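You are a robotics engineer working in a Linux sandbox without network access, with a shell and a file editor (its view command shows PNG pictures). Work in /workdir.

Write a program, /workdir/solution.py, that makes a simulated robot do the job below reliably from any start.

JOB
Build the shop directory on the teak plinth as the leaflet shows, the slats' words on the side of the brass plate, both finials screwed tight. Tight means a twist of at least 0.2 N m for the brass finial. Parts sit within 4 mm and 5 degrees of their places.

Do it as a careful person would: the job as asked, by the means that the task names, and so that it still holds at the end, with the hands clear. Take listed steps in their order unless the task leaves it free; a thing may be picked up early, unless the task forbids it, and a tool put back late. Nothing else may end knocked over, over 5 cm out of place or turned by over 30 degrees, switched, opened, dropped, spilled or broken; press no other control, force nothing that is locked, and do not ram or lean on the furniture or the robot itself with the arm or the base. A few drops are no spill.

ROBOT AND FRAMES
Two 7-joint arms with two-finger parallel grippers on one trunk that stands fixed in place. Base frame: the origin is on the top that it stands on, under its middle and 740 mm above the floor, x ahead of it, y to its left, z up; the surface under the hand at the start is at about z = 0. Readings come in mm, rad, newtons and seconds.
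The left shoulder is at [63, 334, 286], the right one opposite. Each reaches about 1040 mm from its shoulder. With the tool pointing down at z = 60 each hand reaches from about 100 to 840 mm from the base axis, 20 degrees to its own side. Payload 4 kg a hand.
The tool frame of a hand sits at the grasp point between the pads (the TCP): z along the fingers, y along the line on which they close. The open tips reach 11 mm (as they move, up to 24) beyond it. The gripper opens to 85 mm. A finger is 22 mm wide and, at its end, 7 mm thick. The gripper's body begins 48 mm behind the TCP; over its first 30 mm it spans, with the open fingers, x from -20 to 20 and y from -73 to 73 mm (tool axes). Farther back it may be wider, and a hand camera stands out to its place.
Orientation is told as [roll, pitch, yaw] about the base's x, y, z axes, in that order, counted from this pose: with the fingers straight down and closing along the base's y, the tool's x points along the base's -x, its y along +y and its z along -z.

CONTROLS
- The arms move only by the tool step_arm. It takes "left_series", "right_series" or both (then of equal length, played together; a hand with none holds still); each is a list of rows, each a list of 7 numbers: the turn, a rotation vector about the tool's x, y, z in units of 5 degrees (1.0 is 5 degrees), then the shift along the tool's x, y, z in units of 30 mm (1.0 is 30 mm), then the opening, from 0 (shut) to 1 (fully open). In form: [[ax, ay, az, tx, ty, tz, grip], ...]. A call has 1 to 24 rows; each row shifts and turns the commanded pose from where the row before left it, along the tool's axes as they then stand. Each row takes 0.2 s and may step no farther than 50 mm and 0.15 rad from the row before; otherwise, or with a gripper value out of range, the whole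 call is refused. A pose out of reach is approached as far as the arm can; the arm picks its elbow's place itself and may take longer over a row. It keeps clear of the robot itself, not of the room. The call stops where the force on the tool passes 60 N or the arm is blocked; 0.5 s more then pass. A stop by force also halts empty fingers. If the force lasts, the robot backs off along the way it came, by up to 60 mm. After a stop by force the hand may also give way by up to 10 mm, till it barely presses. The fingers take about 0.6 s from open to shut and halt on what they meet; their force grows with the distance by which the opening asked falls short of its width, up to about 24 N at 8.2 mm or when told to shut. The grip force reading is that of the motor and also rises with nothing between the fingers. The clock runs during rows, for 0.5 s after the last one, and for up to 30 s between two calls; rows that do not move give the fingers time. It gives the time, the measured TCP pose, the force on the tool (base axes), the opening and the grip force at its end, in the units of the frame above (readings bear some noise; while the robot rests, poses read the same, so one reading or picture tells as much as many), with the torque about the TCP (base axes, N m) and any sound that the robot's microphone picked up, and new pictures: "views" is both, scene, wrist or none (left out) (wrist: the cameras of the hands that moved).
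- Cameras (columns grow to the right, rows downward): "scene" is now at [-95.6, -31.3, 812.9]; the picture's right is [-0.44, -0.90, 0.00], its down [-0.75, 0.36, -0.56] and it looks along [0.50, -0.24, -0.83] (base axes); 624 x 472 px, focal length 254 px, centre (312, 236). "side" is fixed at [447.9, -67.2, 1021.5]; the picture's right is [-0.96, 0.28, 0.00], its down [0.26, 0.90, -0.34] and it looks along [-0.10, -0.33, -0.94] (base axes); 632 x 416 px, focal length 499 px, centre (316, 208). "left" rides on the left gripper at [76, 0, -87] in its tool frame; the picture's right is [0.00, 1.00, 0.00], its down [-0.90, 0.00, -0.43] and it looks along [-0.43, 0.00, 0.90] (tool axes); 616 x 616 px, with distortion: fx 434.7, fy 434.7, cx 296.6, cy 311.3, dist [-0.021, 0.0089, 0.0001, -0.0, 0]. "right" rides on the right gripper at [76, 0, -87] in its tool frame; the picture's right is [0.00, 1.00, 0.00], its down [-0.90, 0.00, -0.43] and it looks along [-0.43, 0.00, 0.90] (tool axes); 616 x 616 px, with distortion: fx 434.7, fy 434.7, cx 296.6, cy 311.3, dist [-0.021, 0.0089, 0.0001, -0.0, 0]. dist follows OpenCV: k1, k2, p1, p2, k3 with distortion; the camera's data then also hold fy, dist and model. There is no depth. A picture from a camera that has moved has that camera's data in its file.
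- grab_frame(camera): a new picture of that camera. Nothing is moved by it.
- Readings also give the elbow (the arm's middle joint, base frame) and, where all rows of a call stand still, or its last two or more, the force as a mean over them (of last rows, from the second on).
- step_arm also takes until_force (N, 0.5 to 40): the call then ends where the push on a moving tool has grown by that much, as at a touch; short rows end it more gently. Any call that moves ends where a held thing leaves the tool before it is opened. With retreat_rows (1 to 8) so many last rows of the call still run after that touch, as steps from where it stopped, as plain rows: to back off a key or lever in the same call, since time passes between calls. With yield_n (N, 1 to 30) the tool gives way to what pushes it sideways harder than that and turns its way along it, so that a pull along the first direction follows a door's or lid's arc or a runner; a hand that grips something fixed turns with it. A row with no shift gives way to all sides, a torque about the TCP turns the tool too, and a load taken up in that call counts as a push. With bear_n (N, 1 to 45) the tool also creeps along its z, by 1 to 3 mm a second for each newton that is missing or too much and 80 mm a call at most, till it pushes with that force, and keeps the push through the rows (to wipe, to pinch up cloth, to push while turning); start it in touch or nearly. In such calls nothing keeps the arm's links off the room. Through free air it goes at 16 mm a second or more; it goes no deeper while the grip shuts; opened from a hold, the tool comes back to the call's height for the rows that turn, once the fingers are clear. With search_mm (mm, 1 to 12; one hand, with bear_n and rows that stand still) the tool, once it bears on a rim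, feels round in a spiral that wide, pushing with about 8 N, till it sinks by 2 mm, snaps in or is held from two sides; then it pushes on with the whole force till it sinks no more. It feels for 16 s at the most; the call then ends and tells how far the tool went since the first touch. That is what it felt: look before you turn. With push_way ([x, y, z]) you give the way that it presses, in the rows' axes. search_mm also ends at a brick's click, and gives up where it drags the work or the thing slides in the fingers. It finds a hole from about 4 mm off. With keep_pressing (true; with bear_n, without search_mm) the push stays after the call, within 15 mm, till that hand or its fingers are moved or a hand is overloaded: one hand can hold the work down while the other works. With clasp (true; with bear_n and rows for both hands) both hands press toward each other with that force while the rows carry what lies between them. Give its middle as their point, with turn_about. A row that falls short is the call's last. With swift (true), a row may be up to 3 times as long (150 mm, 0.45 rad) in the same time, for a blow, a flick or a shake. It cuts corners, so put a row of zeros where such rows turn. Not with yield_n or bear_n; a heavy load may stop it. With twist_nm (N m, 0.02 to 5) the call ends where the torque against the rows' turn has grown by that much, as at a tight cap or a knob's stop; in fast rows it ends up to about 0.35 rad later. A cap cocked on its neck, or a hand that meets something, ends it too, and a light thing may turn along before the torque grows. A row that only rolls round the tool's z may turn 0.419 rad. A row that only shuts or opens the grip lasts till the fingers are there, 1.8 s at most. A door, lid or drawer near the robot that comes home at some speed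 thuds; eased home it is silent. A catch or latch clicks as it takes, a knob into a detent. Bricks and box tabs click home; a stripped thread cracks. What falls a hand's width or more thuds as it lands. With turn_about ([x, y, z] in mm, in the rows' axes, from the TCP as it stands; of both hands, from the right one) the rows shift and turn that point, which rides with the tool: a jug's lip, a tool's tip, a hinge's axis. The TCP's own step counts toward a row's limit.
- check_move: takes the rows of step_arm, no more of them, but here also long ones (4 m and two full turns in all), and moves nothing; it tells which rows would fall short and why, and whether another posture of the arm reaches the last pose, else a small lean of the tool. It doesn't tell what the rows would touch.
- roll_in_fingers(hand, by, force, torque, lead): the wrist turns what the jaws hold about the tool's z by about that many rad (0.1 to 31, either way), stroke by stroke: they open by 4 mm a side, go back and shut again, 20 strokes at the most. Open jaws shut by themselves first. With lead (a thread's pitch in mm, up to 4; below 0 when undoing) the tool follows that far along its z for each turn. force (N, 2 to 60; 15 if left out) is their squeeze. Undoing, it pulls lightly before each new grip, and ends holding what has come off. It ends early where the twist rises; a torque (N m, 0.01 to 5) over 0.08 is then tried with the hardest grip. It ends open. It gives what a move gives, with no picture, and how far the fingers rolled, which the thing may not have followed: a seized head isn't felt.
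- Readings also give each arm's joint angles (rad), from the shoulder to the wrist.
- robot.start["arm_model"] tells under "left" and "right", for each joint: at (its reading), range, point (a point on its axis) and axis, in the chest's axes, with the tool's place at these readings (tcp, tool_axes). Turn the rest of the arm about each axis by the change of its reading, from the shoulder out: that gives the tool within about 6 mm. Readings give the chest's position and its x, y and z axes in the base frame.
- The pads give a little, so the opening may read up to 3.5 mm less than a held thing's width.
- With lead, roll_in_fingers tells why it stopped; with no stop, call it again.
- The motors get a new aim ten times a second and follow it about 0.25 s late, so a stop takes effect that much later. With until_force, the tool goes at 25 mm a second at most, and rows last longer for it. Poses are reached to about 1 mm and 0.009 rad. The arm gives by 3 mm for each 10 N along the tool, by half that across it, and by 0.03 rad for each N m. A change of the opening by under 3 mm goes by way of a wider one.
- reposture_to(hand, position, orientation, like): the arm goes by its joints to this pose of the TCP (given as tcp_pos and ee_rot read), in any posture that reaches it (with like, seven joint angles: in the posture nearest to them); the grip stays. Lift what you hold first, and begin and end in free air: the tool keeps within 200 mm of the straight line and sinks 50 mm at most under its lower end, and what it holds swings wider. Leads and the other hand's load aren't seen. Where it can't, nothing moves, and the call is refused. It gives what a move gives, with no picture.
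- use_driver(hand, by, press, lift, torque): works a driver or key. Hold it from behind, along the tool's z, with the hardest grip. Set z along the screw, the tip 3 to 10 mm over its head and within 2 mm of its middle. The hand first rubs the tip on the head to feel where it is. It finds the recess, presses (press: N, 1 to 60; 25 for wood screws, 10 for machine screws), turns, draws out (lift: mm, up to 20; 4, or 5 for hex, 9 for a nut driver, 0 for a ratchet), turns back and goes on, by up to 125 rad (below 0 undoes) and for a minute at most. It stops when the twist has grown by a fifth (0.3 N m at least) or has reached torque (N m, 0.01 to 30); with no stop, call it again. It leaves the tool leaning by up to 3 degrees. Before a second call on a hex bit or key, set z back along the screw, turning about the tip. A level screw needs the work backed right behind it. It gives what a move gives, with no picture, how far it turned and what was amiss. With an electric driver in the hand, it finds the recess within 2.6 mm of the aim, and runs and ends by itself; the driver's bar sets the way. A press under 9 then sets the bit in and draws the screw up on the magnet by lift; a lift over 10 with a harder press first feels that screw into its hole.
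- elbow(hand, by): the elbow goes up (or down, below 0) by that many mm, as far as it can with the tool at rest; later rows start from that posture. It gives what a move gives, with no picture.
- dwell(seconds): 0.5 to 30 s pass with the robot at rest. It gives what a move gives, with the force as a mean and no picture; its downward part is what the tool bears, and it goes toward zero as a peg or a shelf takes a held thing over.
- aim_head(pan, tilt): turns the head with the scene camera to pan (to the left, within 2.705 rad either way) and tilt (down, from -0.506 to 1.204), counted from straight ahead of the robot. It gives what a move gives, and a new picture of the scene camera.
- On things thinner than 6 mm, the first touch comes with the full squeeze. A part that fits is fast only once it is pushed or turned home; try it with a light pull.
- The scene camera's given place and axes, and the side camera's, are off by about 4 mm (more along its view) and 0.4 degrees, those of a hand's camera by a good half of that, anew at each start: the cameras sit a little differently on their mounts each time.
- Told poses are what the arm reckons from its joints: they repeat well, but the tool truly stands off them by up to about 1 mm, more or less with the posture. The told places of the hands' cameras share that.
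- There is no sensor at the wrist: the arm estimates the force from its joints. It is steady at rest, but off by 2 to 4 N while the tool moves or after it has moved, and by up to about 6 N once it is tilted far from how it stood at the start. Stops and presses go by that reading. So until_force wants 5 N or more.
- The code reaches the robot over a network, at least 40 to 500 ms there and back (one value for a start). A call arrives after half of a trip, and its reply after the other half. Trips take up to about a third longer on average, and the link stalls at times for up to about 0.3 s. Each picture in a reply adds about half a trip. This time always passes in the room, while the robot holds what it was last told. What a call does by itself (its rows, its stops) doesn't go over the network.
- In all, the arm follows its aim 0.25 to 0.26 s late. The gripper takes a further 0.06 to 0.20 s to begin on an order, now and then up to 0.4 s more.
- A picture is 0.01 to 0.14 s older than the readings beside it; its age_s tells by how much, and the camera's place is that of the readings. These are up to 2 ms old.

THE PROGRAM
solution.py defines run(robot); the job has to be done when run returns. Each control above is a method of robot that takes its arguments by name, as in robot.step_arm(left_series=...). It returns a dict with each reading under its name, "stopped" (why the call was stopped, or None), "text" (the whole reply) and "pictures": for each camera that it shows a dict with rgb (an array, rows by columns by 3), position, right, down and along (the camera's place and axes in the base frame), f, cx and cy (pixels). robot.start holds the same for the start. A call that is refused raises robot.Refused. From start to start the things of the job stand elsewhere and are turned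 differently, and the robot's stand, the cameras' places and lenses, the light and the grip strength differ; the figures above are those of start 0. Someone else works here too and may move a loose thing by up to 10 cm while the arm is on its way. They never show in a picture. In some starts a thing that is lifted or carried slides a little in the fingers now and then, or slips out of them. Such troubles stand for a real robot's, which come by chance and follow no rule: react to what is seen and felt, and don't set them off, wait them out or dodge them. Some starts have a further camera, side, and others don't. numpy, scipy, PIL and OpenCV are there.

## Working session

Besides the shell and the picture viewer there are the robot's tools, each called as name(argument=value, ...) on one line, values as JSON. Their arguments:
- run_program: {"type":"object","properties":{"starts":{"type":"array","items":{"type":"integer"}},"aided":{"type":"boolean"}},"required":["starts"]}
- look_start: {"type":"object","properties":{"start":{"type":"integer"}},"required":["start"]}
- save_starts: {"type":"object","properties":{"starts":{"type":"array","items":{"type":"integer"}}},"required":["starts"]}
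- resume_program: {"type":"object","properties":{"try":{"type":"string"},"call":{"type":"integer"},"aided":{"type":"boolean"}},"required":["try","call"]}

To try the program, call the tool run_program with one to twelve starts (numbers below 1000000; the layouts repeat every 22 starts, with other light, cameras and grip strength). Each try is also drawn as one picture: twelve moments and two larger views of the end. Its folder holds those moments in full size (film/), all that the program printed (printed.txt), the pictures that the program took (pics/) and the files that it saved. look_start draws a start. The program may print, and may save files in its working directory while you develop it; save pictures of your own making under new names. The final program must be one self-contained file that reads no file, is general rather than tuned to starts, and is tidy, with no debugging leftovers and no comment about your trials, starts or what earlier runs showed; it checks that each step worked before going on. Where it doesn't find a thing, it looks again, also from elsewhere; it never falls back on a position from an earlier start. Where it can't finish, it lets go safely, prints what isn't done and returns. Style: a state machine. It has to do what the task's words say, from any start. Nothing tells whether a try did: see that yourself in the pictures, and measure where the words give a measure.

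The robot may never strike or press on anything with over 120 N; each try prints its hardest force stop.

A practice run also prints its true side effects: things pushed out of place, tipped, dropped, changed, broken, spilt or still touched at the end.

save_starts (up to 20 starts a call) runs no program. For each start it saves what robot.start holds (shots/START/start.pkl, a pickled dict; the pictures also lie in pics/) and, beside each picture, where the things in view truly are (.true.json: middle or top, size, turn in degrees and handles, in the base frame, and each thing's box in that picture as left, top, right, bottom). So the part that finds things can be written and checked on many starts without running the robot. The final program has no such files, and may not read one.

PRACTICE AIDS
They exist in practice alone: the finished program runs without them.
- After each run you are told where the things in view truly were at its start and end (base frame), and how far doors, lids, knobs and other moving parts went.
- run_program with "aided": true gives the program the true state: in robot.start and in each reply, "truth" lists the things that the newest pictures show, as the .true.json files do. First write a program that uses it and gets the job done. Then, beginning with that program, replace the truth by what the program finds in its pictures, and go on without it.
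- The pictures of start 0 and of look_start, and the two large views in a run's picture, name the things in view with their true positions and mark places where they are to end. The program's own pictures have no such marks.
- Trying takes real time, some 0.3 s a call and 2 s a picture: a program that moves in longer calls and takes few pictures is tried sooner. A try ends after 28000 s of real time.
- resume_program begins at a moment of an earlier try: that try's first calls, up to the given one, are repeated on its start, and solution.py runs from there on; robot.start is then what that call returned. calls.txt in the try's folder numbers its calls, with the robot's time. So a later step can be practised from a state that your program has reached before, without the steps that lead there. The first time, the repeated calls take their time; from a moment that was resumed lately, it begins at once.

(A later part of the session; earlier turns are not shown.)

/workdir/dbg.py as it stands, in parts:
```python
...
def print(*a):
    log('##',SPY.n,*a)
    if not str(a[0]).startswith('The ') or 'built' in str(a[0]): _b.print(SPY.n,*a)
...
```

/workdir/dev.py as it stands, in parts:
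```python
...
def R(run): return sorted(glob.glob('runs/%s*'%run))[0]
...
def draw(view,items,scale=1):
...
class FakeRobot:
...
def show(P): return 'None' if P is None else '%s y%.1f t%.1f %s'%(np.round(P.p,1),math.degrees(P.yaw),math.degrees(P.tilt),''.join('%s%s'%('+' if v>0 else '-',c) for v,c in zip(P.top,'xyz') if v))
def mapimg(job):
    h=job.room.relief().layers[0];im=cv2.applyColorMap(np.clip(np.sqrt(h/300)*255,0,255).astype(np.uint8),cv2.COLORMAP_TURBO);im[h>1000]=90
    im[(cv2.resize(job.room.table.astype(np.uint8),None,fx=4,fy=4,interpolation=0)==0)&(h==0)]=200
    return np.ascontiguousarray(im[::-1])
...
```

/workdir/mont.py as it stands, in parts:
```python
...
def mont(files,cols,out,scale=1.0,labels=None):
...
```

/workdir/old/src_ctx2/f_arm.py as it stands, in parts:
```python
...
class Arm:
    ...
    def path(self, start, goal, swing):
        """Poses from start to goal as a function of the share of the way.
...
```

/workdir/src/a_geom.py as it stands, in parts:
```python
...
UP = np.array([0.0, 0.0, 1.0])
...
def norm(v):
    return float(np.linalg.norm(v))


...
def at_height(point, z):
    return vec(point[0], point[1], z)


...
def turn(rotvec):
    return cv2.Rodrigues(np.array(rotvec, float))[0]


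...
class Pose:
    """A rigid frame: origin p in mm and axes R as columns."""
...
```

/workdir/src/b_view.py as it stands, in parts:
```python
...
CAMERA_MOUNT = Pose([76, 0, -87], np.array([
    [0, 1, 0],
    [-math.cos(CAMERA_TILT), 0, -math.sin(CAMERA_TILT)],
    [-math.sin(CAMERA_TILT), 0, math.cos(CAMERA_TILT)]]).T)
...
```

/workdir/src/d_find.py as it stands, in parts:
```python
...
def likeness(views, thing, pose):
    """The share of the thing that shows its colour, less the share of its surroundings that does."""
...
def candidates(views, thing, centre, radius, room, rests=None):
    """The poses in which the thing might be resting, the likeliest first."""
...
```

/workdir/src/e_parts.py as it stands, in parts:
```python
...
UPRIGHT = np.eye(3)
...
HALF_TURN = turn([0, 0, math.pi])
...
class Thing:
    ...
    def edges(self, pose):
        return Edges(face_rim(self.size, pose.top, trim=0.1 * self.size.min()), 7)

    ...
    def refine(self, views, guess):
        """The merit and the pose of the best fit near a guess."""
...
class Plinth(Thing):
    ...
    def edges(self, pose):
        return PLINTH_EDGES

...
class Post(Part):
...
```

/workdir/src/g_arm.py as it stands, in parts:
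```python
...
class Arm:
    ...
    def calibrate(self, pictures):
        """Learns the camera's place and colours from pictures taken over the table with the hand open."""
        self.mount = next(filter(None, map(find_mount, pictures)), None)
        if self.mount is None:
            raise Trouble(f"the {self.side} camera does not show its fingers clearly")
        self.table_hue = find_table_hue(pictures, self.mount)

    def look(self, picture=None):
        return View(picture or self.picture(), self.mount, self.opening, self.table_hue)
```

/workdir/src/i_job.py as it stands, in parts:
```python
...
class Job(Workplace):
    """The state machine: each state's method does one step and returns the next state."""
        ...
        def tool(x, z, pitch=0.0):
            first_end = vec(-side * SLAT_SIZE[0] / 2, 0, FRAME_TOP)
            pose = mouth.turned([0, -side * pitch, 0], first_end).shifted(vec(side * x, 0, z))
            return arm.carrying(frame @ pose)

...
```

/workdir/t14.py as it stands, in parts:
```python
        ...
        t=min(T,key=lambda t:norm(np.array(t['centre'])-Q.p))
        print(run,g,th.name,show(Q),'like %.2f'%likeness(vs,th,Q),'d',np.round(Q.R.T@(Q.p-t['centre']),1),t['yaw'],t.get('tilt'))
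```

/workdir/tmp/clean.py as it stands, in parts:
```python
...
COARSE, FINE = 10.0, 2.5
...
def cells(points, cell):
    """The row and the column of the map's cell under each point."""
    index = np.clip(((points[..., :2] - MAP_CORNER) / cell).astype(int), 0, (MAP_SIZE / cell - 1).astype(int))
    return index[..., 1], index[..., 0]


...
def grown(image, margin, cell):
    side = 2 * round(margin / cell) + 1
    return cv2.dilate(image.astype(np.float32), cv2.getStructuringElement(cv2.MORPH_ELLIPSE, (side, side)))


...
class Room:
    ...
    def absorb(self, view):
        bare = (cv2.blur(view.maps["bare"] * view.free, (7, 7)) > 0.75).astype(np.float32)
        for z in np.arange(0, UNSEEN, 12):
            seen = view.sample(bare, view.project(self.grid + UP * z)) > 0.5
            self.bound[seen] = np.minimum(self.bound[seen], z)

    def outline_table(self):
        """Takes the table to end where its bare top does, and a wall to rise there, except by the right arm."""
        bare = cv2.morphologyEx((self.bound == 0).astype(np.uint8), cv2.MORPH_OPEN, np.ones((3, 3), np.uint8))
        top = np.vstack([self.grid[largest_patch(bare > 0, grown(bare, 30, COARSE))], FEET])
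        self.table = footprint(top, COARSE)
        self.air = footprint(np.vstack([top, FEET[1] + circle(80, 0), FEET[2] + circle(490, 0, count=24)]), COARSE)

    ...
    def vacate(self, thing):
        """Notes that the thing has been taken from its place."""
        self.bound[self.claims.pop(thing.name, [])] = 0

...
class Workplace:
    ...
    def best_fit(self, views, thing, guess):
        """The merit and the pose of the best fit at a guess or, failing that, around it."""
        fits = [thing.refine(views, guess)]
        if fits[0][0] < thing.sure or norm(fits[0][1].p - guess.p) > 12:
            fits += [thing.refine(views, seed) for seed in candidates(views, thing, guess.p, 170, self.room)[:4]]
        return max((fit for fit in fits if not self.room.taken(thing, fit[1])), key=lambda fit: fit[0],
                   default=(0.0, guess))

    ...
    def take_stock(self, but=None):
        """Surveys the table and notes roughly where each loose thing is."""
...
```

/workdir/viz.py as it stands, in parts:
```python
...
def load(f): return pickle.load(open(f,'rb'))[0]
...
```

```bash
cd /workdir; ls runs/032_start70013/pics | grep png | tr '\n' ' ' | cut -c1-3000; cat mont.py; cat src/b_view.py
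```

```text
000_left.png 000_right.png 000_scene.png 000_side.png 003_left.png 014_right.png 017_right.png 022_right.png 028_right.png 034_right.png 044_right.png 053_right.png 059_right.png 064_right.png 073_right.png 081_right.png 092_right.png 1001_right.png 1008_right.png 100_right.png 1020_left.png 1027_right.png 1030_right.png 1035_right.png 1038_right.png 1043_right.png 1049_right.png 1056_right.png 1063_right.png 1071_right.png 1084_right.png 108_right.png 1091_right.png 1098_right.png 1105_right.png 1116_left.png 1124_right.png 1127_right.png 1131_right.png 1136_right.png 1139_right.png 113_right.png 1144_right.png 1151_right.png 1158_right.png 1165_right.png 1178_right.png 1186_right.png 1193_right.png 1200_right.png 1211_left.png 1218_right.png 121_right.png 1221_right.png 1225_right.png 1230_right.png 1233_right.png 1238_right.png 1246_right.png 1253_right.png 1260_right.png 128_right.png 131_right.png 134_right.png 136_right.png 138_right.png 151_right.png 154_right.png 159_right.png 163_right.png 170_right.png 177_right.png 187_right.png 194_right.png 199_right.png 202_right.png 206_right.png 210_right.png 218_left.png 226_right.png 229_right.png 233_right.png 237_right.png 241_right.png 246_right.png 254_right.png 261_right.png 269_right.png 275_right.png 279_right.png 283_right.png 286_right.png 294_left.png 301_right.png 304_right.png 309_right.png 313_right.png 317_right.png 322_right.png 330_right.png 337_right.png 345_right.png 351_right.png 358_right.png 366_left.png 374_right.png 377_right.png 381_right.png 386_right.png 389_right.png 395_right.png 402_right.png 406_right.png 410_right.png 414_right.png 422_right.png 430_right.png 448_right.png 453_right.png 460_right.png 466_right.png 469_right.png 471_right.png 473_right.png 475_right.png 515_right.png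 517_right.png 519_right.png 617_right.png 619_right.png 621_right.png 632_right.png 635_right.png 640_right.png 643_right.png 652_right.png 663_right.png 677_right.png 680_right.png 685_left.png 687_left.png 694_left.png 717_right.png 725_right.png 735_right.png 746_right.png 759_right.png 762_right.png 769_right.png 775_right.png 783_right.png 805_right.png 808_right.png 818_right.png 829_right.png 841_right.png 844_right.png 851_right.png 855_right.png 863_right.png 881_right.png 888_right.png 895_right.png 902_right.png 905_right.png 912_right.png 925_left.png 932_right.png 935_right.png 939_right.png 943_right.png 947_right.png 952_right.png 959_right.png 967_right.png 974_right.png 987_right.png 994_right.png 
import sys,cv2,numpy as np
def mont(files,cols,out,scale=1.0,labels=None):
    ims=[cv2.imread(f) if isinstance(f,str) else f for f in files]
    h=max(i.shape[0] for i in ims);w=max(i.shape[1] for i in ims)
    rows=(len(ims)+cols-1)//cols
    M=np.zeros((rows*h,cols*w,3),np.uint8)
    for k,i in enumerate(ims):
        i=i.copy()
        if labels: cv2.putText(i,str(labels[k]),(3,18),0,0.6,(0,255,0),2)
        M[k//cols*h:k//cols*h+i.shape[0],k%cols*w:k%cols*w+i.shape[1]]=i
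    if scale!=1: M=cv2.resize(M,None,fx=scale,fy=scale,interpolation=cv2.INTER_AREA if scale<1 else cv2.INTER_CUBIC)
    cv2.imwrite(out,M)
if __name__=='__main__':
    mont(sys.argv[4:],int(sys.argv[2]),sys.argv[1],float(sys.argv[3]),[f.split('/')[-1][:-4] for f in sys.argv[4:]])

# ---------------------------------------------------------------- pictures

CAMERA_TILT = math.asin(0.4304)
CAMERA_MOUNT = Pose([76, 0, -87], np.array([
    [0, 1, 0],
    [-math.cos(CAMERA_TILT), 0, -math.sin(CAMERA_TILT)],
    [-math.sin(CAMERA_TILT), 0, math.cos(CAMERA_TILT)]]).T)

TABLE_HUE = vec(0.31, -0.32)


def above(value, edge, blur=0.03):
    return np.clip((value - edge) / (2 * blur) + 0.5, 0, 1)


def hue_and_level(rgb):
    """The logarithms of red and blue against green, and of green itself."""
    level = np.log(cv2.GaussianBlur(rgb, (0, 0), 0.9) + 4)
    return level[..., [0, 2]] - level[..., 1:2], level[..., 1]


def commonest_hue(hues, guess, reach):
    bins = np.arange(-reach, reach + 0.005, 0.01)
    counts = cv2.GaussianBlur(np.histogram2d(*(hues - guess).T, (bins, bins))[0], (0, 0), 1.5)
    if counts.sum() <= 0.08 * len(hues):
        return guess
    return guess + bins[list(np.unravel_index(counts.argmax(), counts.shape))] + 0.005


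def tint(hue, free):
    """How the colour of the light drifts over a picture, followed along the smooth table from where its hue is 0."""
    small, shown = (cv2.resize(np.float32(image), None, fx=0.25, fy=0.25, interpolation=cv2.INTER_AREA)
                    for image in (hue, free))
    smooth = (np.linalg.norm(cv2.morphologyEx(small, cv2.MORPH_GRADIENT, np.ones((3, 3))), axis=2) < 0.07) * shown
    drift = np.zeros_like(small)
    for _ in range(20):
        alike = np.linalg.norm(small - drift, axis=2) < 0.03
        table = cv2.morphologyEx(smooth * alike, cv2.MORPH_OPEN, np.ones((3, 3)))
        sums = np.dstack([small * table[..., None], table])
        sums = cv2.GaussianBlur(sums, (0, 0), 4) + 0.1 * cv2.blur(sums, (61, 61))
        drift = np.clip(sums[..., :2] / (sums[..., 2:] + 0.002), -0.12, 0.12)
    return cv2.resize(drift, hue.shape[1::-1])


def colour_maps(rgb, free, table_hue):
    """How much each pixel looks like each colour, from 0 to 1. The table serves as the grey card."""
    hue, level = hue_and_level(rgb)
    hue = hue - commonest_hue(hue[free > 0], table_hue, 0.04)
    hue = hue - tint(hue, free)
    bare = 1 - above(np.linalg.norm(hue, axis=2), 0.06, 0.015)
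    light = level - np.median(level[bare * free >= min(0.5, (bare * free).max())])
    red, blue = hue[..., 0] + TABLE_HUE[0], hue[..., 1] + TABLE_HUE[1]
    grey = 1 - above(np.hypot(red - 0.02, blue), 0.15)
    maps = {
        "bare": bare,
        "grey": grey,
        "white": grey * above(light, 0.1, 0.2),
        "black": grey * (1 - above(light, 0.35, 0.1)),
        "red": above(red, 0.36) * above(blue, -0.2),
        "yellow": above(-blue, 0.45) * (1 - above(red, 0.3)),
        "green": above(-red, 0.1) * (1 - above(blue, 0.0)),
        "blue": above(blue, 0.13) * (1 - above(red, 0.05)),
        "brass": above(-blue - 0.6 * red, 0.38, 0.05) * above(red, 0.05),
        "teak": np.maximum(above(blue, -0.27) * above(-blue, 0.04) * above(red, 0.16) * (1 - above(red, 0.38)),
                           above(red, 0.42) * above(-blue, 0.25) * above(-light, 0.4, 0.1)),
        "pine": above(-hue[..., 0], 0.04, 0.015) * above(hue[..., 0], -0.14) * (1 - above(abs(hue[..., 1]), 0.12)),
        "light": light,
    }
    return {name: np.asarray(image, np.float32) for name, image in maps.items()}


class View:
    """A picture with its camera. A hand camera's view also knows the tool's pose."""

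    def __init__(self, picture, mount=None, opening=None, table_hue=TABLE_HUE):
        self.table_hue = table_hue
        self.rgb = np.asarray(picture["rgb"], np.float32)[..., :3]
        axes = np.array([picture["right"], picture["down"], picture["along"]], float).T
        self.camera = Pose(picture["position"], turn(rotvec_of(axes)))
        self.focal = vec(picture["f"], picture.get("fy", picture["f"]))
        self.centre = vec(picture["cx"], picture["cy"])
        self.dist = np.array(picture.get("dist", np.zeros(5)), float)
        self.tone = cv2.GaussianBlur(np.log(self.rgb + 20), (0, 0), 0.6)
        self.free = np.ones(self.rgb.shape[:2], np.float32)
        if mount is not None:
            self.tool = self.camera @ CAMERA_MOUNT.inverse()
            self.camera = self.tool @ mount
            if opening is not None:
                for corners in finger_hulls(opening):
                    self.hide(self.tool @ corners)

    def maps(self):
        return colour_maps(self.rgb, self.free, self.table_hue)

    def from_tool(self):
        """The same view with the tool's frame in place of the room's."""
        view = copy.copy(self)
        view.camera = self.tool.inverse() @ self.camera
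        return view

    def project(self, points):
        local = (np.asarray(points, float) - self.camera.p) @ self.camera.R
        xy = local[..., :2] / np.maximum(local[..., 2:], 1e-3)
        r2 = np.minimum((xy ** 2).sum(-1, keepdims=True), 4.0)
        return self.centre + self.focal * xy * (1 + self.dist[0] * r2 + self.dist[1] * r2 ** 2)

    def hide(self, corners):
        """Leaves out of all measurements what a convex body covers."""
        pixels = np.clip(self.project(corners), -5000, 5000).astype(np.int32)
        cv2.fillConvexPoly(self.free, cv2.convexHull(pixels), 0.0)

    def sample(self, image, pixels):
        pixels = np.clip(pixels, -5000, 5000).astype(np.float32)
        grid = pixels.reshape(-1, pixels.shape[-2], 2)
        values = cv2.remap(image, grid[..., 0], grid[..., 1], cv2.INTER_LINEAR)
        return values.reshape(pixels.shape[:-1] + image.shape[2:])

    def read(self, colour, points):
        """A colour map's values at points in the room, and which of these are in sight."""
        pixels = self.project(points)
        return self.sample(self.maps[colour], pixels), self.sample(self.free, pixels) > 0.99


class Edges:
    """Straight edges of a part, cut into pieces of a few points each."""

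    POINTS = 6

    def __init__(self, segments, piece=8.0, dark=0):
        """Each segment is (start, end), followed by the normals of the faces that may show it.

        With dark = 1 the picture is known to get darker along the last normal, with -1 lighter.
        """
        points, along, faces = [], [], []
        for start, end, *normals in segments:
            start, end = np.array(start, float), np.array(end, float)
            count = max(1, round(norm(end - start) / piece))
            share = (np.arange(count * self.POINTS) + 0.5) / (count * self.POINTS)
            points.append((start + share[:, None] * (end - start)).reshape(count, self.POINTS, 3))
            along += [unit(end - start)] * count
            faces += [[normals[0], normals[-1]] if normals else np.zeros((2, 3))] * count
        self.points = np.concatenate(points)
        self.along = np.array(along)
        self.faces = np.array(faces, float)
        self.darker = dark * self.faces[:, 1]

    def __add__(self, other):
        both = copy.copy(self)
        for name in ("points", "along", "faces", "darker"):
            setattr(both, name, np.concatenate([getattr(self, name), getattr(other, name)]))
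        return both

    def facing(self, eye):
        sight = eye - self.points.mean(1)
        sight /= np.linalg.norm(sight, axis=1, keepdims=True)
        return (np.einsum("nkj,nj->nk", self.faces, sight).max(1) > 0.03) | ~self.faces.any((1, 2))


def edge_profiles(view, edges, pose, reach):
    """For each piece in sight: its index, its normal in the picture and the contrast along that."""
    points = pose @ edges.points
    pixels = view.project(points)
    along, darker = (view.project(points.mean(1) + 0.1 * way @ pose.R.T) - view.project(points.mean(1))
                     for way in (edges.along, edges.darker))
    normal = along[:, ::-1] * [1, -1] / (np.linalg.norm(along, axis=1, keepdims=True) + 1e-9)
    shown = (view.sample(view.free, pixels).min(1) > 0.99) & edges.facing(pose.inverse() @ view.camera.p)
    index = np.flatnonzero(shown)
    offsets = np.arange(-2 * round(reach) - 4, 2 * round(reach) + 5) / 2
    if not len(index):
        return index, normal[index], offsets[2:-2], np.zeros((0, len(offsets) - 4))
    probes = pixels[index, :, None] + normal[index, None, None] * offsets[:, None]
    profile = view.sample(view.tone, probes).mean(1)
    usable = view.sample(view.free, probes).min(1) > 0.99
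    step = profile[:, 4:] - profile[:, :-4]
    right_way = np.sign((darker * normal).sum(1))[index, None] * step.sum(2) <= 0
    contrast = np.linalg.norm(step, axis=2) * (usable[:, 4:] & usable[:, :-4] & right_way)
    return index, normal[index], offsets[2:-2], contrast


def edge_score(views, edges, pose, reach=1):
    """How well the pictures bear out the edges at a pose, from 0 to 1."""
    contrast = np.concatenate([edge_profiles(view, edges, pose, reach)[3].max(1, initial=0) for view in views])
    return float(np.tanh(contrast / 0.25).sum() / max(len(contrast), 4))


def fit_edges(views, edges, pose, sigma, reaches=(6, 4, 2, 2), faint=0.04):
    """Pulls a pose onto the edges in the pictures.

    sigma tells how far each of the six freedoms (along the part's axes) may go; 0 locks it.
    Returns the pose and the share of the pieces in sight that lie on an edge.
    """
    sigma = np.array(sigma, float)
    loose = np.flatnonzero(sigma)
    basis = np.eye(6)[:, loose] * sigma[loose]
    state = np.zeros(len(loose))
    middles = edges.points.mean(1)
    share = 0.0
    for reach in reaches:
        current = pose.nudged(basis @ state)
        slopes, gaps, weights = [], [], []
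        for view in views:
            index, normal, offsets, contrast = edge_profiles(view, edges, current, reach)
            if not len(index):
                continue
            inner = contrast[:, 1:-1]
            peaks = (inner >= contrast[:, :-2]) & (inner >= contrast[:, 2:])
            appeal = np.sqrt(inner) * peaks * np.exp(-0.5 * (offsets[1:-1] / reach) ** 2)
            best = appeal.argmax(1) + 1
            before, top, after = (contrast[np.arange(len(index)), best + k] for k in (-1, 0, 1))
            found = (appeal.max(1) > 0) & (top > faint)
            gaps.append(offsets[best] + 0.25 * (after - before) / (2 * top - before - after + 1e-6) * found)
            weights.append(found * np.tanh(top / (4 * faint)))
            here = view.project(current @ middles[index])
            slopes.append(np.stack([
                ((view.project(pose.nudged(basis @ (state + 0.01 * e)) @ middles[index]) - here)
                 * normal).sum(1) / 0.01 for e in np.eye(len(loose))], 1))
        if not gaps:
            return pose, 0.0
        slopes, gaps, weights = np.concatenate(slopes), np.concatenate(gaps), np.concatenate(weights)
        step = np.zeros(len(loose))
        for scale in np.geomspace(reach, max(0.5, reach / 6), 8):
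            trust = weights / (1 + ((gaps - slopes @ step) / scale) ** 2) ** 2 / 0.5 ** 2
            step = np.linalg.solve(slopes.T @ (slopes * trust[:, None]) + np.eye(len(loose)),
                                   slopes.T @ (trust * gaps) - state)
        state += step
        share = float(((np.abs(gaps - slopes @ step) < 1.0) & (weights > 0)).mean())
    return pose.nudged(basis @ state), share
```

View /workdir/runs/032_start70013/film.png

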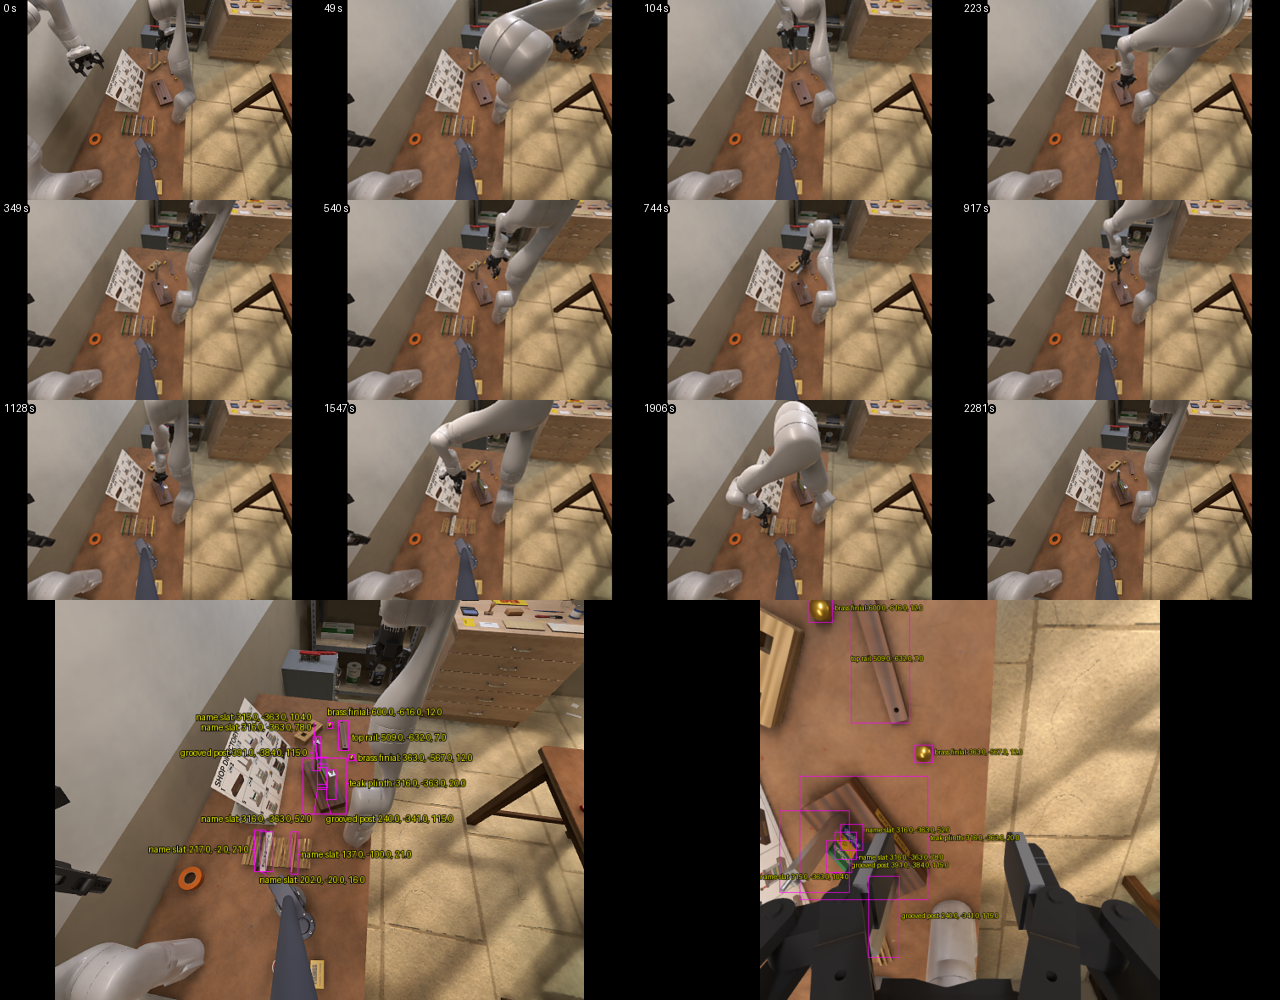

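```bash
cd /workdir; P=runs/032_start70013/pics; python mont.py tmp/a.png 3 0.75 $P/905_right.png $P/912_right.png $P/967_right.png $P/974_right.png $P/206_right.png $P/210_right.png; cat $P/905_right.json; sed -n 800,830p runs/032_start70013/calls.txt
```

```text
{"position": [221.3, 78.8, 226.9], "right": [0.983, -0.1836, -0.0021], "down": [-0.156, -0.841, 0.5181], "along": [-0.0969, -0.5089, -0.8553], "f": 434.7, "cx": 296.6, "cy": 311.3, "fy": 434.7, "dist": [-0.021, 0.0089, 0.0001, -0.0, 0], "model": "radial", "age_s": 0.033}800 1525.2 s grab_frame
801 1527.3 s step_arm
802 1528.9 s step_arm
803 1531.6 s step_arm
804 1533.2 s step_arm
805 1535.8 s step_arm
806 1537.0 s step_arm
807 1538.6 s step_arm
808 1540.4 s step_arm
809 1540.9 s check_move
810 1541.4 s check_move
811 1547.2 s step_arm
812 1547.6 s check_move
813 1553.4 s step_arm
814 1553.9 s check_move
815 1555.7 s step_arm
816 1558.4 s reposture_to
817 1559.0 s grab_frame
818 1562.1 s reposture_to
819 1562.6 s check_move
820 1563.1 s check_move
821 1568.9 s step_arm
822 1569.4 s check_move
823 1571.7 s step_arm
824 1572.2 s grab_frame
825 1573.3 s check_move
826 1573.8 s check_move
827 1579.5 s step_arm
828 1580.1 s check_move
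829 1584.1 s step_arm
830 1586.0 s reposture_to
```

View /workdir/tmp/a.png

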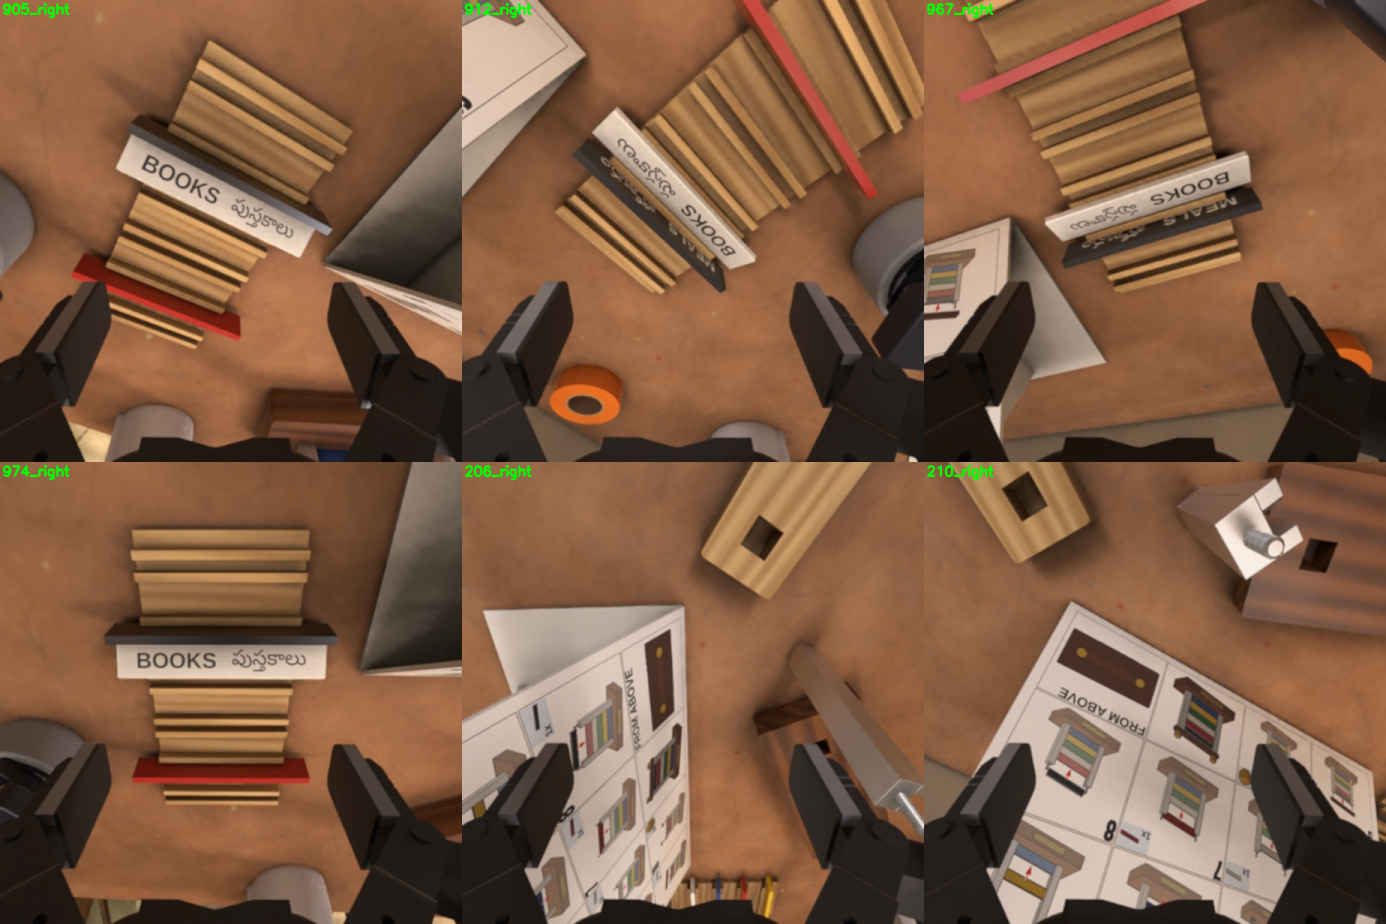

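```bash
cd /workdir; cat t71.py; cat ex.py | head -40; sed -n 170,182p runs/032_start70013/calls.txt | head -3; grep -n grab_frame runs/032_start70013/calls.txt | awk '{print $1}' | cut -d: -f2 | tr '\n' ' '
```

```text
# front of the finished stack, rectified, from a clean run's own pictures; plinth poses by layout (true, from the replies)
from dev import *
import json,os
PL={}
for r in glob.glob('runs/02[89]_*'):
    t=[t for d in itertools.islice(stream(r+'/views.pkl'),8) for t in d['truth'] if t['name']=='teak plinth'][0];PL[int(r.split('start')[1])%22]=Pose.upright(t['centre'],D(t['yaw']))
tiles=[]
for r in sorted(glob.glob('runs/%s_*'%sys.argv[1])):
    s=int(r.split('start')[1]);P=PL[s%22];best=None
    g=P@box(range(-70,71,10),[-3],range(20,176,10))
    for f in sorted(glob.glob(r+'/pics/*_right.json'),key=lambda f:int(os.path.basename(f).split('_')[0])):
        c=json.load(open(f));e=P.inverse()@np.array(c['position'])
        if e[1]<-90 and abs(e[0])<110 and 290<e[2]<420:
            v=View(dict(c,rgb=cv2.imread(f[:-4]+'png')[...,::-1]),CAMERA_MOUNT,85.2)
            if (v.sample(v.free,v.project(g))>.99).mean()>.85 and norm(v.project(P@vec(0,0,162))-v.centre)<120: best=v,f
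    x,z=np.meshgrid(np.arange(-100,100,.66),np.arange(185,-75,-.66))
    y=np.where(z>19.5,-3,np.maximum(-55,z-22.5));zz=np.where(z>19.5,z,np.minimum(19.5,z+52))
    im=best[0].sample(bgr(best[0]),best[0].project(P@np.stack([x,y,zz],-1))) if best else np.zeros((*x.shape,3),np.uint8)
    cv2.putText(im,str(s),(3,16),0,.6,(0,255,255),2);tiles.append(im)
while len(tiles)%6: tiles.append(tiles[0]*0)
cv2.imwrite('tmp/a.png',np.vstack([np.hstack(tiles[k:k+6]) for k in range(0,len(tiles),6)]))

def run(robot):
    global SPY,JOB
    SPY=Spy(robot);JOB=job=Job(SPY);JOB.state=''
    log('== X call 0')
    L=job.left
    def slow(goal,n=4):
        ps=L.swing(L.aim,goal,4*n+1)
        for k in range(n):
            try: L.move(*ps[4*k+1:4*k+5],stride=40)
            except Trouble as e: log(e);return
    def up(): L.read(SPY.elbow(hand='left',by=200));L.aim=L.pose
    job.right.move(*job.right.swing(job.right.aim,job.station(job.right,*PARKS['right']),9)[1:],stride=40)
    log('survey');slow(job.station(L,-65,340,450,0.6),2)
    log('park');slow(job.station(L,-55,200,400),2)
    log('up');up()
    log('view1');slow(viewpoint(vec(112,-148,34),math.radians(47),0.8,230))
    log('view2');slow(viewpoint(vec(112,-148,34),math.radians(-124),0.2,220))
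    log('up');up()
    log('park');slow(job.station(L,-65,300,320))
    log('up');up()
    log('view1');slow(viewpoint(vec(112,-148,34),math.radians(47),0.8,230))
    log('up');up()
    log('park');slow(job.station(L,-65,300,320))
    log('up');up()
    log('view3');slow(tool_down((120,-140,150),math.radians(150)))
    log('park');slow(job.station(L,-65,300,320))
    log('END',SPY.last['time_s'])
170 331.6 s step_arm
171 332.2 s grab_frame
172 334.4 s check_move
2 10 13 17 21 26 33 40 45 49 56 62 71 78 85 89 96 102 105 107 109 111 122 125 129 133 139 145 154 161 165 168 171 175 182 189 192 196 200 203 208 215 222 229 235 238 242 245 252 259 262 266 270 274 279 286 293 300 306 312 320 327 330 334 339 342 347 354 358 362 365 373 381 398 402 409 415 418 420 422 424 462 464 466 561 563 565 576 579 583 586 595 606 619 622 627 629 636 658 665 675 686 698 701 708 714 722 743 746 756 767 778 781 788 792 800 817 824 831 838 841 848 860 867 870 874 878 882 887 894 901 908 921 928 935 942 953 960 963 968 971 976 982 989 996 1003 1016 1023 1030 1037 1048 1055 1058 1062 1067 1070 1075 1082 1089 1096 1109 1116 1123 1130 1141 1148 1151 1155 1160 1163 1168 1175 1182 1189 
```

```bash
cd /workdir; cat > cleanrun.py <<'E'
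# rebuild the state of a clean run from its own pictures
from dev import *
import json,os,base64
class Rec:
    def __init__(s,run):
        s.r=R(run);calls=[int(l.split()[0]) for l in open(s.r+'/calls.txt') if 'grab_frame' in l]
        fs=sorted([f for f in glob.glob(s.r+'/pics/*.json') if not os.path.basename(f).startswith('000')],key=lambda f:int(os.path.basename(f).split('_')[0]))
        assert len(fs)==len(calls),(len(fs),len(calls))
        s.items=[(c,int(os.path.basename(f).split('_')[0]),f[:-5].split('_')[-1],f) for c,f in zip(calls,fs)]
    def pic(s,item): return dict(json.load(open(item[3])),rgb=cv2.imread(item[3][:-4]+'png')[...,::-1])
    def job(s):
        job=Job(FakeRobot());job.by={t.name:t for t in job.room.things}
        first=s.items[:6]
        for arm in job.arms:
            arm.opening=85.2;arm.calibrate([s.pic(i) for i in first if i[2]==arm.side])
        s.j=job
        views=[s.view(i) for i in first]
        def survey():
            for v in views: job.room.absorb(v)
            job.room.outline_table();return views
        job.survey=survey;job.take_stock();return job
    def view(s,item):
        if isinstance(item,int): item=[i for i in s.items if i[1]==item][0]
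        return getattr(s.j,item[2]).look(s.pic(item))
PP=lambda P:None if P is None else (P.p,P.R)
def write_resume(job,n,state):
    d=dict(things={t.name:(PP(t.pose),getattr(t,'fitted',0),getattr(t,'read',0),getattr(t,'handled',0),getattr(t,'tight',0)) for t in job.room.things},room={k:getattr(job.room,k) for k in('bound','claims','table','air','leaflet')},
      arms={a.side:dict(mount=PP(a.mount),hue=a.table_hue,grip=a.grip,load=None,held=None,ho=None,aim=None,shoulder=a.shoulder) for a in job.arms},part=job.part and job.part.name,n=n,state=state)
    open('resume.py','w').write('RESUME=%r\n'%base64.b64encode(zlib.compress(pickle.dumps(d))).decode())
E
cat > t72.py <<'E'
from cleanrun import *
rec=Rec('032_start70013');job=rec.job()
print([(c,p) for c,p,*_ in rec.items[15:75]])
for t in job.room.things: print(t.name,show(t.pose))
cv2.imwrite('tmp/map.png',cv2.resize(mapimg(job),None,fx=1.3,fy=1.3,interpolation=0))
P=rec.r+'/pics/%d_right.png'
mont([P%k for k in (138,151,154,159,163,170,177,187,194,199,202,206)],4,'tmp/a.png',0.6,(138,151,154,159,163,170,177,187,194,199,202,206))
E
python t72.py; grep -n "shoulder\|arm_model" t50.py | head -3
```

```text
[(89, 113), (96, 121), (102, 128), (105, 131), (107, 134), (109, 136), (111, 138), (122, 151), (125, 154), (129, 159), (133, 163), (139, 170), (145, 177), (154, 187), (161, 194), (165, 199), (168, 202), (171, 206), (175, 210), (182, 218), (189, 226), (192, 229), (196, 233), (200, 237), (203, 241), (208, 246), (215, 254), (222, 261), (229, 269), (235, 275), (238, 279), (242, 283), (245, 286), (252, 294), (259, 301), (262, 304), (266, 309), (270, 313), (274, 317), (279, 322), (286, 330), (293, 337), (300, 345), (306, 351), (312, 358), (320, 366), (327, 374), (330, 377), (334, 381), (339, 386), (342, 389), (347, 395), (354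, 402), (358, 406), (362, 410), (365, 414), (373, 422), (381, 430), (398, 448), (402, 453)]
plinth [ 317.3 -363.6   19.5] y164.0 t0.0 +z
slat rack [177.  -50.1   8.5] y-129.5 t0.0 +z
post holder [ 616.2 -494.    16. ] y107.4 t0.0 +z
first post [ 628.2 -532.2  100. ] y18.5 t0.0 +z
second post [ 604.2 -455.9  100. ] y19.3 t0.0 +z
blue slat [163.9 -65.8  21. ] y140.7 t0.0 +z
yellow slat [ 108.2 -131.6   21. ] y140.4 t0.0 +z
green slat [245.1  29.6  21. ] y140.5 t0.0 +z
white slat [191.  -34.5  21. ] y140.7 t0.0 +z
red slat [136.9 -98.4  21. ] y140.6 t0.0 +z
black slat [211.5   3.3  21. ] y140.8 t0.0 +z
top rail [ 511.  -634.7    7. ] y147.7 t0.0 +z
first finial [ 363.8 -568.4   12. ] y-11.7 t0.0 +z
second finial [ 600.  -617.5   12. ] y12.9 t0.0 +z
```

View /workdir/tmp/a.png

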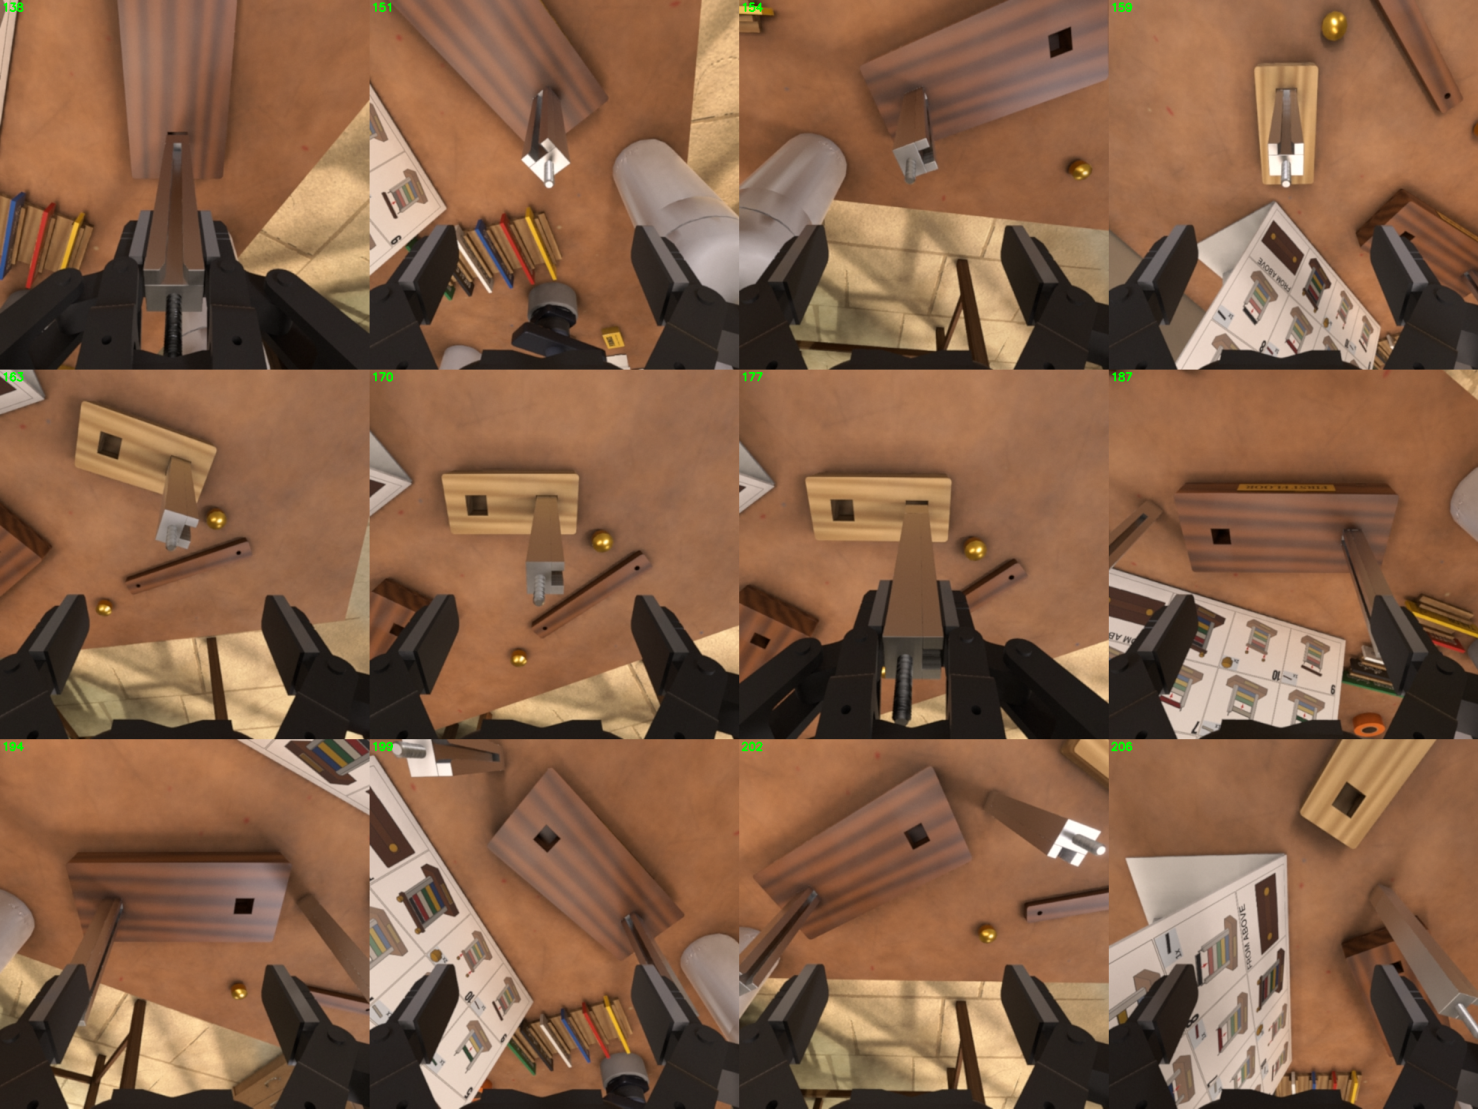

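```bash
cd /workdir; cat > t73.py <<'E'
from cleanrun import *
rec=Rec('032_start70013');job=rec.job()
a,b=job.posts;a.fitted=True;a.pose=job.plinth.pose@a.home
if norm(a.pose.p[:2]-[240,-341])>20: job.plinth.pose=job.plinth.pose@Pose(R=HALF_TURN);a.pose=job.plinth.pose@a.home
for p in job.posts: job.room.vacate(p);p.handled=True
for k in (187,194,199,202): job.room.absorb(rec.view(k))
def meet(vs):
    A=sum(np.eye(3)-np.outer(d,d) for d,_ in vs);return np.linalg.solve(A,sum((np.eye(3)-np.outer(d,d))@p for d,p in vs))
def ray(v):
    t=v.tool;c=t@CAMERA_MOUNT
    return turn(c.R[:,0]*-0.1)@c.R[:,2],c.p
for pair in ((199,202),(206,210),(275,279),(283,286)):
    vs=[rec.view(k) for k in pair];print(pair,meet([ray(v) for v in vs]),[np.round(v.tool.p) for v in vs])
vs=[rec.view(k) for k in (199,202)];g=meet([ray(v) for v in vs]);guess=Pose(at_height(g,15),turn(UP*0.3))
b.pose=guess
for rests in (Post.rests,Post.rests+[(UPRIGHT,0)]):
    b.rests=rests
    for c in candidates(vs,b,guess.p,170,job.room):
        m,p=b.refine(vs,c);print('  cand',show(c),'like %.2f'%likeness(vs,b,c),'-> %.2f'%m,show(p),'leaf',job.room.leaflet[cells(p.p,COARSE)],grown(job.room.leaflet,20,COARSE)[cells(p.p,COARSE)])
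    m,p=job.best_fit(vs,b,guess);print('best %.2f'%m,show(p))
vs=[rec.view(k) for k in (206,210)]
b.rests=Post.rests
m,p=job.best_fit([rec.view(k) for k in (199,202)],b,guess)
m,p=job.best_fit(vs,b,p);print('second %.2f'%m,show(p),job.room.leaflet[cells(p@b.bulk,COARSE)].mean())
im=cv2.resize(mapimg(job),None,fx=1.,fy=1.,interpolation=0)
mont([draw(v,[(b.edges(p),p)]) for v in vs]+[im],3,'tmp/a.png',0.8)
E
python t73.py
```

```text
(199, 202) [ 391.17 -386.29  249.04] [array([ 384., -372.,  261.]), array([ 380., -398.,  261.])]
(206, 210) [ 542.76 -314.26  109.78] [array([ 600., -372.,  227.]), array([ 530., -358.,  226.])]
(275, 279) [ 366.91 -333.63   87.26] [array([ 335., -297.,  235.]), array([ 615., -330.,  343.])]
(283, 286) [ 544.11 -296.02  104.1 ] [array([ 513., -337.,  209.]), array([ 489., -341.,  226.])]
  cand [ 565.1 -338.8   11. ] y132.8 t0.0 -x like 0.84 -> 0.84 [ 563.9 -340.2   11. ] y132.8 t0.0 -x leaf 37.657803 89.28678
  cand [ 225.2 -379.3  100. ] y29.7 t0.0 +z like 0.82 -> 0.30 [ 224.8 -377.1  101.7] y99.6 t0.0 +z leaf 0.0 0.0
  cand [ 238.9 -388.   100. ] y27.5 t0.0 +z like 0.80 -> 0.28 [ 240.2 -385.2   99.9] y65.2 t0.0 +z leaf 0.0 0.0
  cand [ 527.1 -307.9   11. ] y147.5 t0.0 -x like 0.80 -> 0.83 [ 526.2 -308.9   11. ] y147.5 t0.0 -x leaf 76.51961 128.14859
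  cand [ 551.3 -349.4   41. ] y132.8 t0.0 -x like 0.79 -> 0.83 [ 549.9 -348.4   41. ] y132.8 t0.0 -x leaf 0.0 61.34443
  cand [ 527.8 -329.8   41. ] y154.9 t0.0 -x like 0.76 -> 0.82 [ 528.9 -330.9   41. ] y154.9 t0.0 -x leaf 0.0 57.088703
  cand [ 470.9 -257.6  100. ] y26.2 t0.0 +z like 0.44 -> 0.32 [ 475.5 -259.9   98.6] y-26.6 t0.0 +z leaf 125.09686 176.72585
  cand [ 538.4 -238.5   41. ] y66.4 t0.0 -x like 0.44 -> 0.42 [ 538.8 -238.9   41. ] y66.4 t0.0 -x leaf 256.29718 290.0
  cand [ 532.9 -466.9   11. ] y81.1 t0.0 -x like 0.19 -> 0.28 [ 531.8 -464.    11. ] y81.1 t0.0 -x leaf 0.0 0.0
best 0.84 [ 563.9 -340.2   11. ] y132.8 t0.0 -x
  cand [ 565.1 -338.8   11. ] y132.8 t0.0 -x like 0.84 -> 0.84 [ 563.9 -340.2   11. ] y132.8 t0.0 -x leaf 37.657803 89.28678
  cand [ 225.2 -379.3  100. ] y29.7 t0.0 +z like 0.82 -> 0.30 [ 224.8 -377.1  101.7] y99.6 t0.0 +z leaf 0.0 0.0
  cand [ 238.9 -388.   100. ] y27.5 t0.0 +z like 0.80 -> 0.28 [ 240.2 -385.2   99.9] y65.2 t0.0 +z leaf 0.0 0.0
  cand [ 527.1 -307.9   11. ] y147.5 t0.0 -x like 0.80 -> 0.83 [ 526.2 -308.9   11. ] y147.5 t0.0 -x leaf 76.51961 128.14859
  cand [ 551.3 -349.4   41. ] y132.8 t0.0 -x like 0.79 -> 0.83 [ 549.9 -348.4   41. ] y132.8 t0.0 -x leaf 0.0 61.34443
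  cand [ 527.8 -329.8   41. ] y154.9 t0.0 -x like 0.76 -> 0.82 [ 528.9 -330.9   41. ] y154.9 t0.0 -x leaf 0.0 57.088703
  cand [ 485.7 -335.5   94. ] y12.3 t0.0 +z like 0.71 -> 0.55 [ 487.4 -336.4   93.5] y37.7 t0.0 +z leaf 0.0 0.0
  cand [ 479.6 -428.1   94. ] y28.1 t0.0 +z like 0.70 -> 0.87 [ 479.3 -428.1   94. ] y-152.0 t0.0 +z leaf 0.0 0.0
  cand [ 470.9 -257.6  100. ] y26.2 t0.0 +z like 0.44 -> 0.32 [ 475.5 -259.9   98.6] y-26.6 t0.0 +z leaf 125.09686 176.72585
  cand [ 538.4 -238.5   41. ] y66.4 t0.0 -x like 0.44 -> 0.42 [ 538.8 -238.9   41. ] y66.4 t0.0 -x leaf 256.29718 290.0
  cand [ 473.  -244.1   94. ] y28.6 t0.0 +z like 0.41 -> 0.32 [ 476.9 -254.4   91.4] y-21.1 t0.0 +z leaf 125.09686 176.72585
  cand [ 532.9 -466.9   11. ] y81.1 t0.0 -x like 0.19 -> 0.28 [ 531.8 -464.    11. ] y81.1 t0.0 -x leaf 0.0 0.0
best 0.84 [ 563.9 -340.2   11. ] y132.8 t0.0 -x
second 0.64 [ 528.9 -307.7   11. ] y132.8 t0.0 -x 60.21667
```

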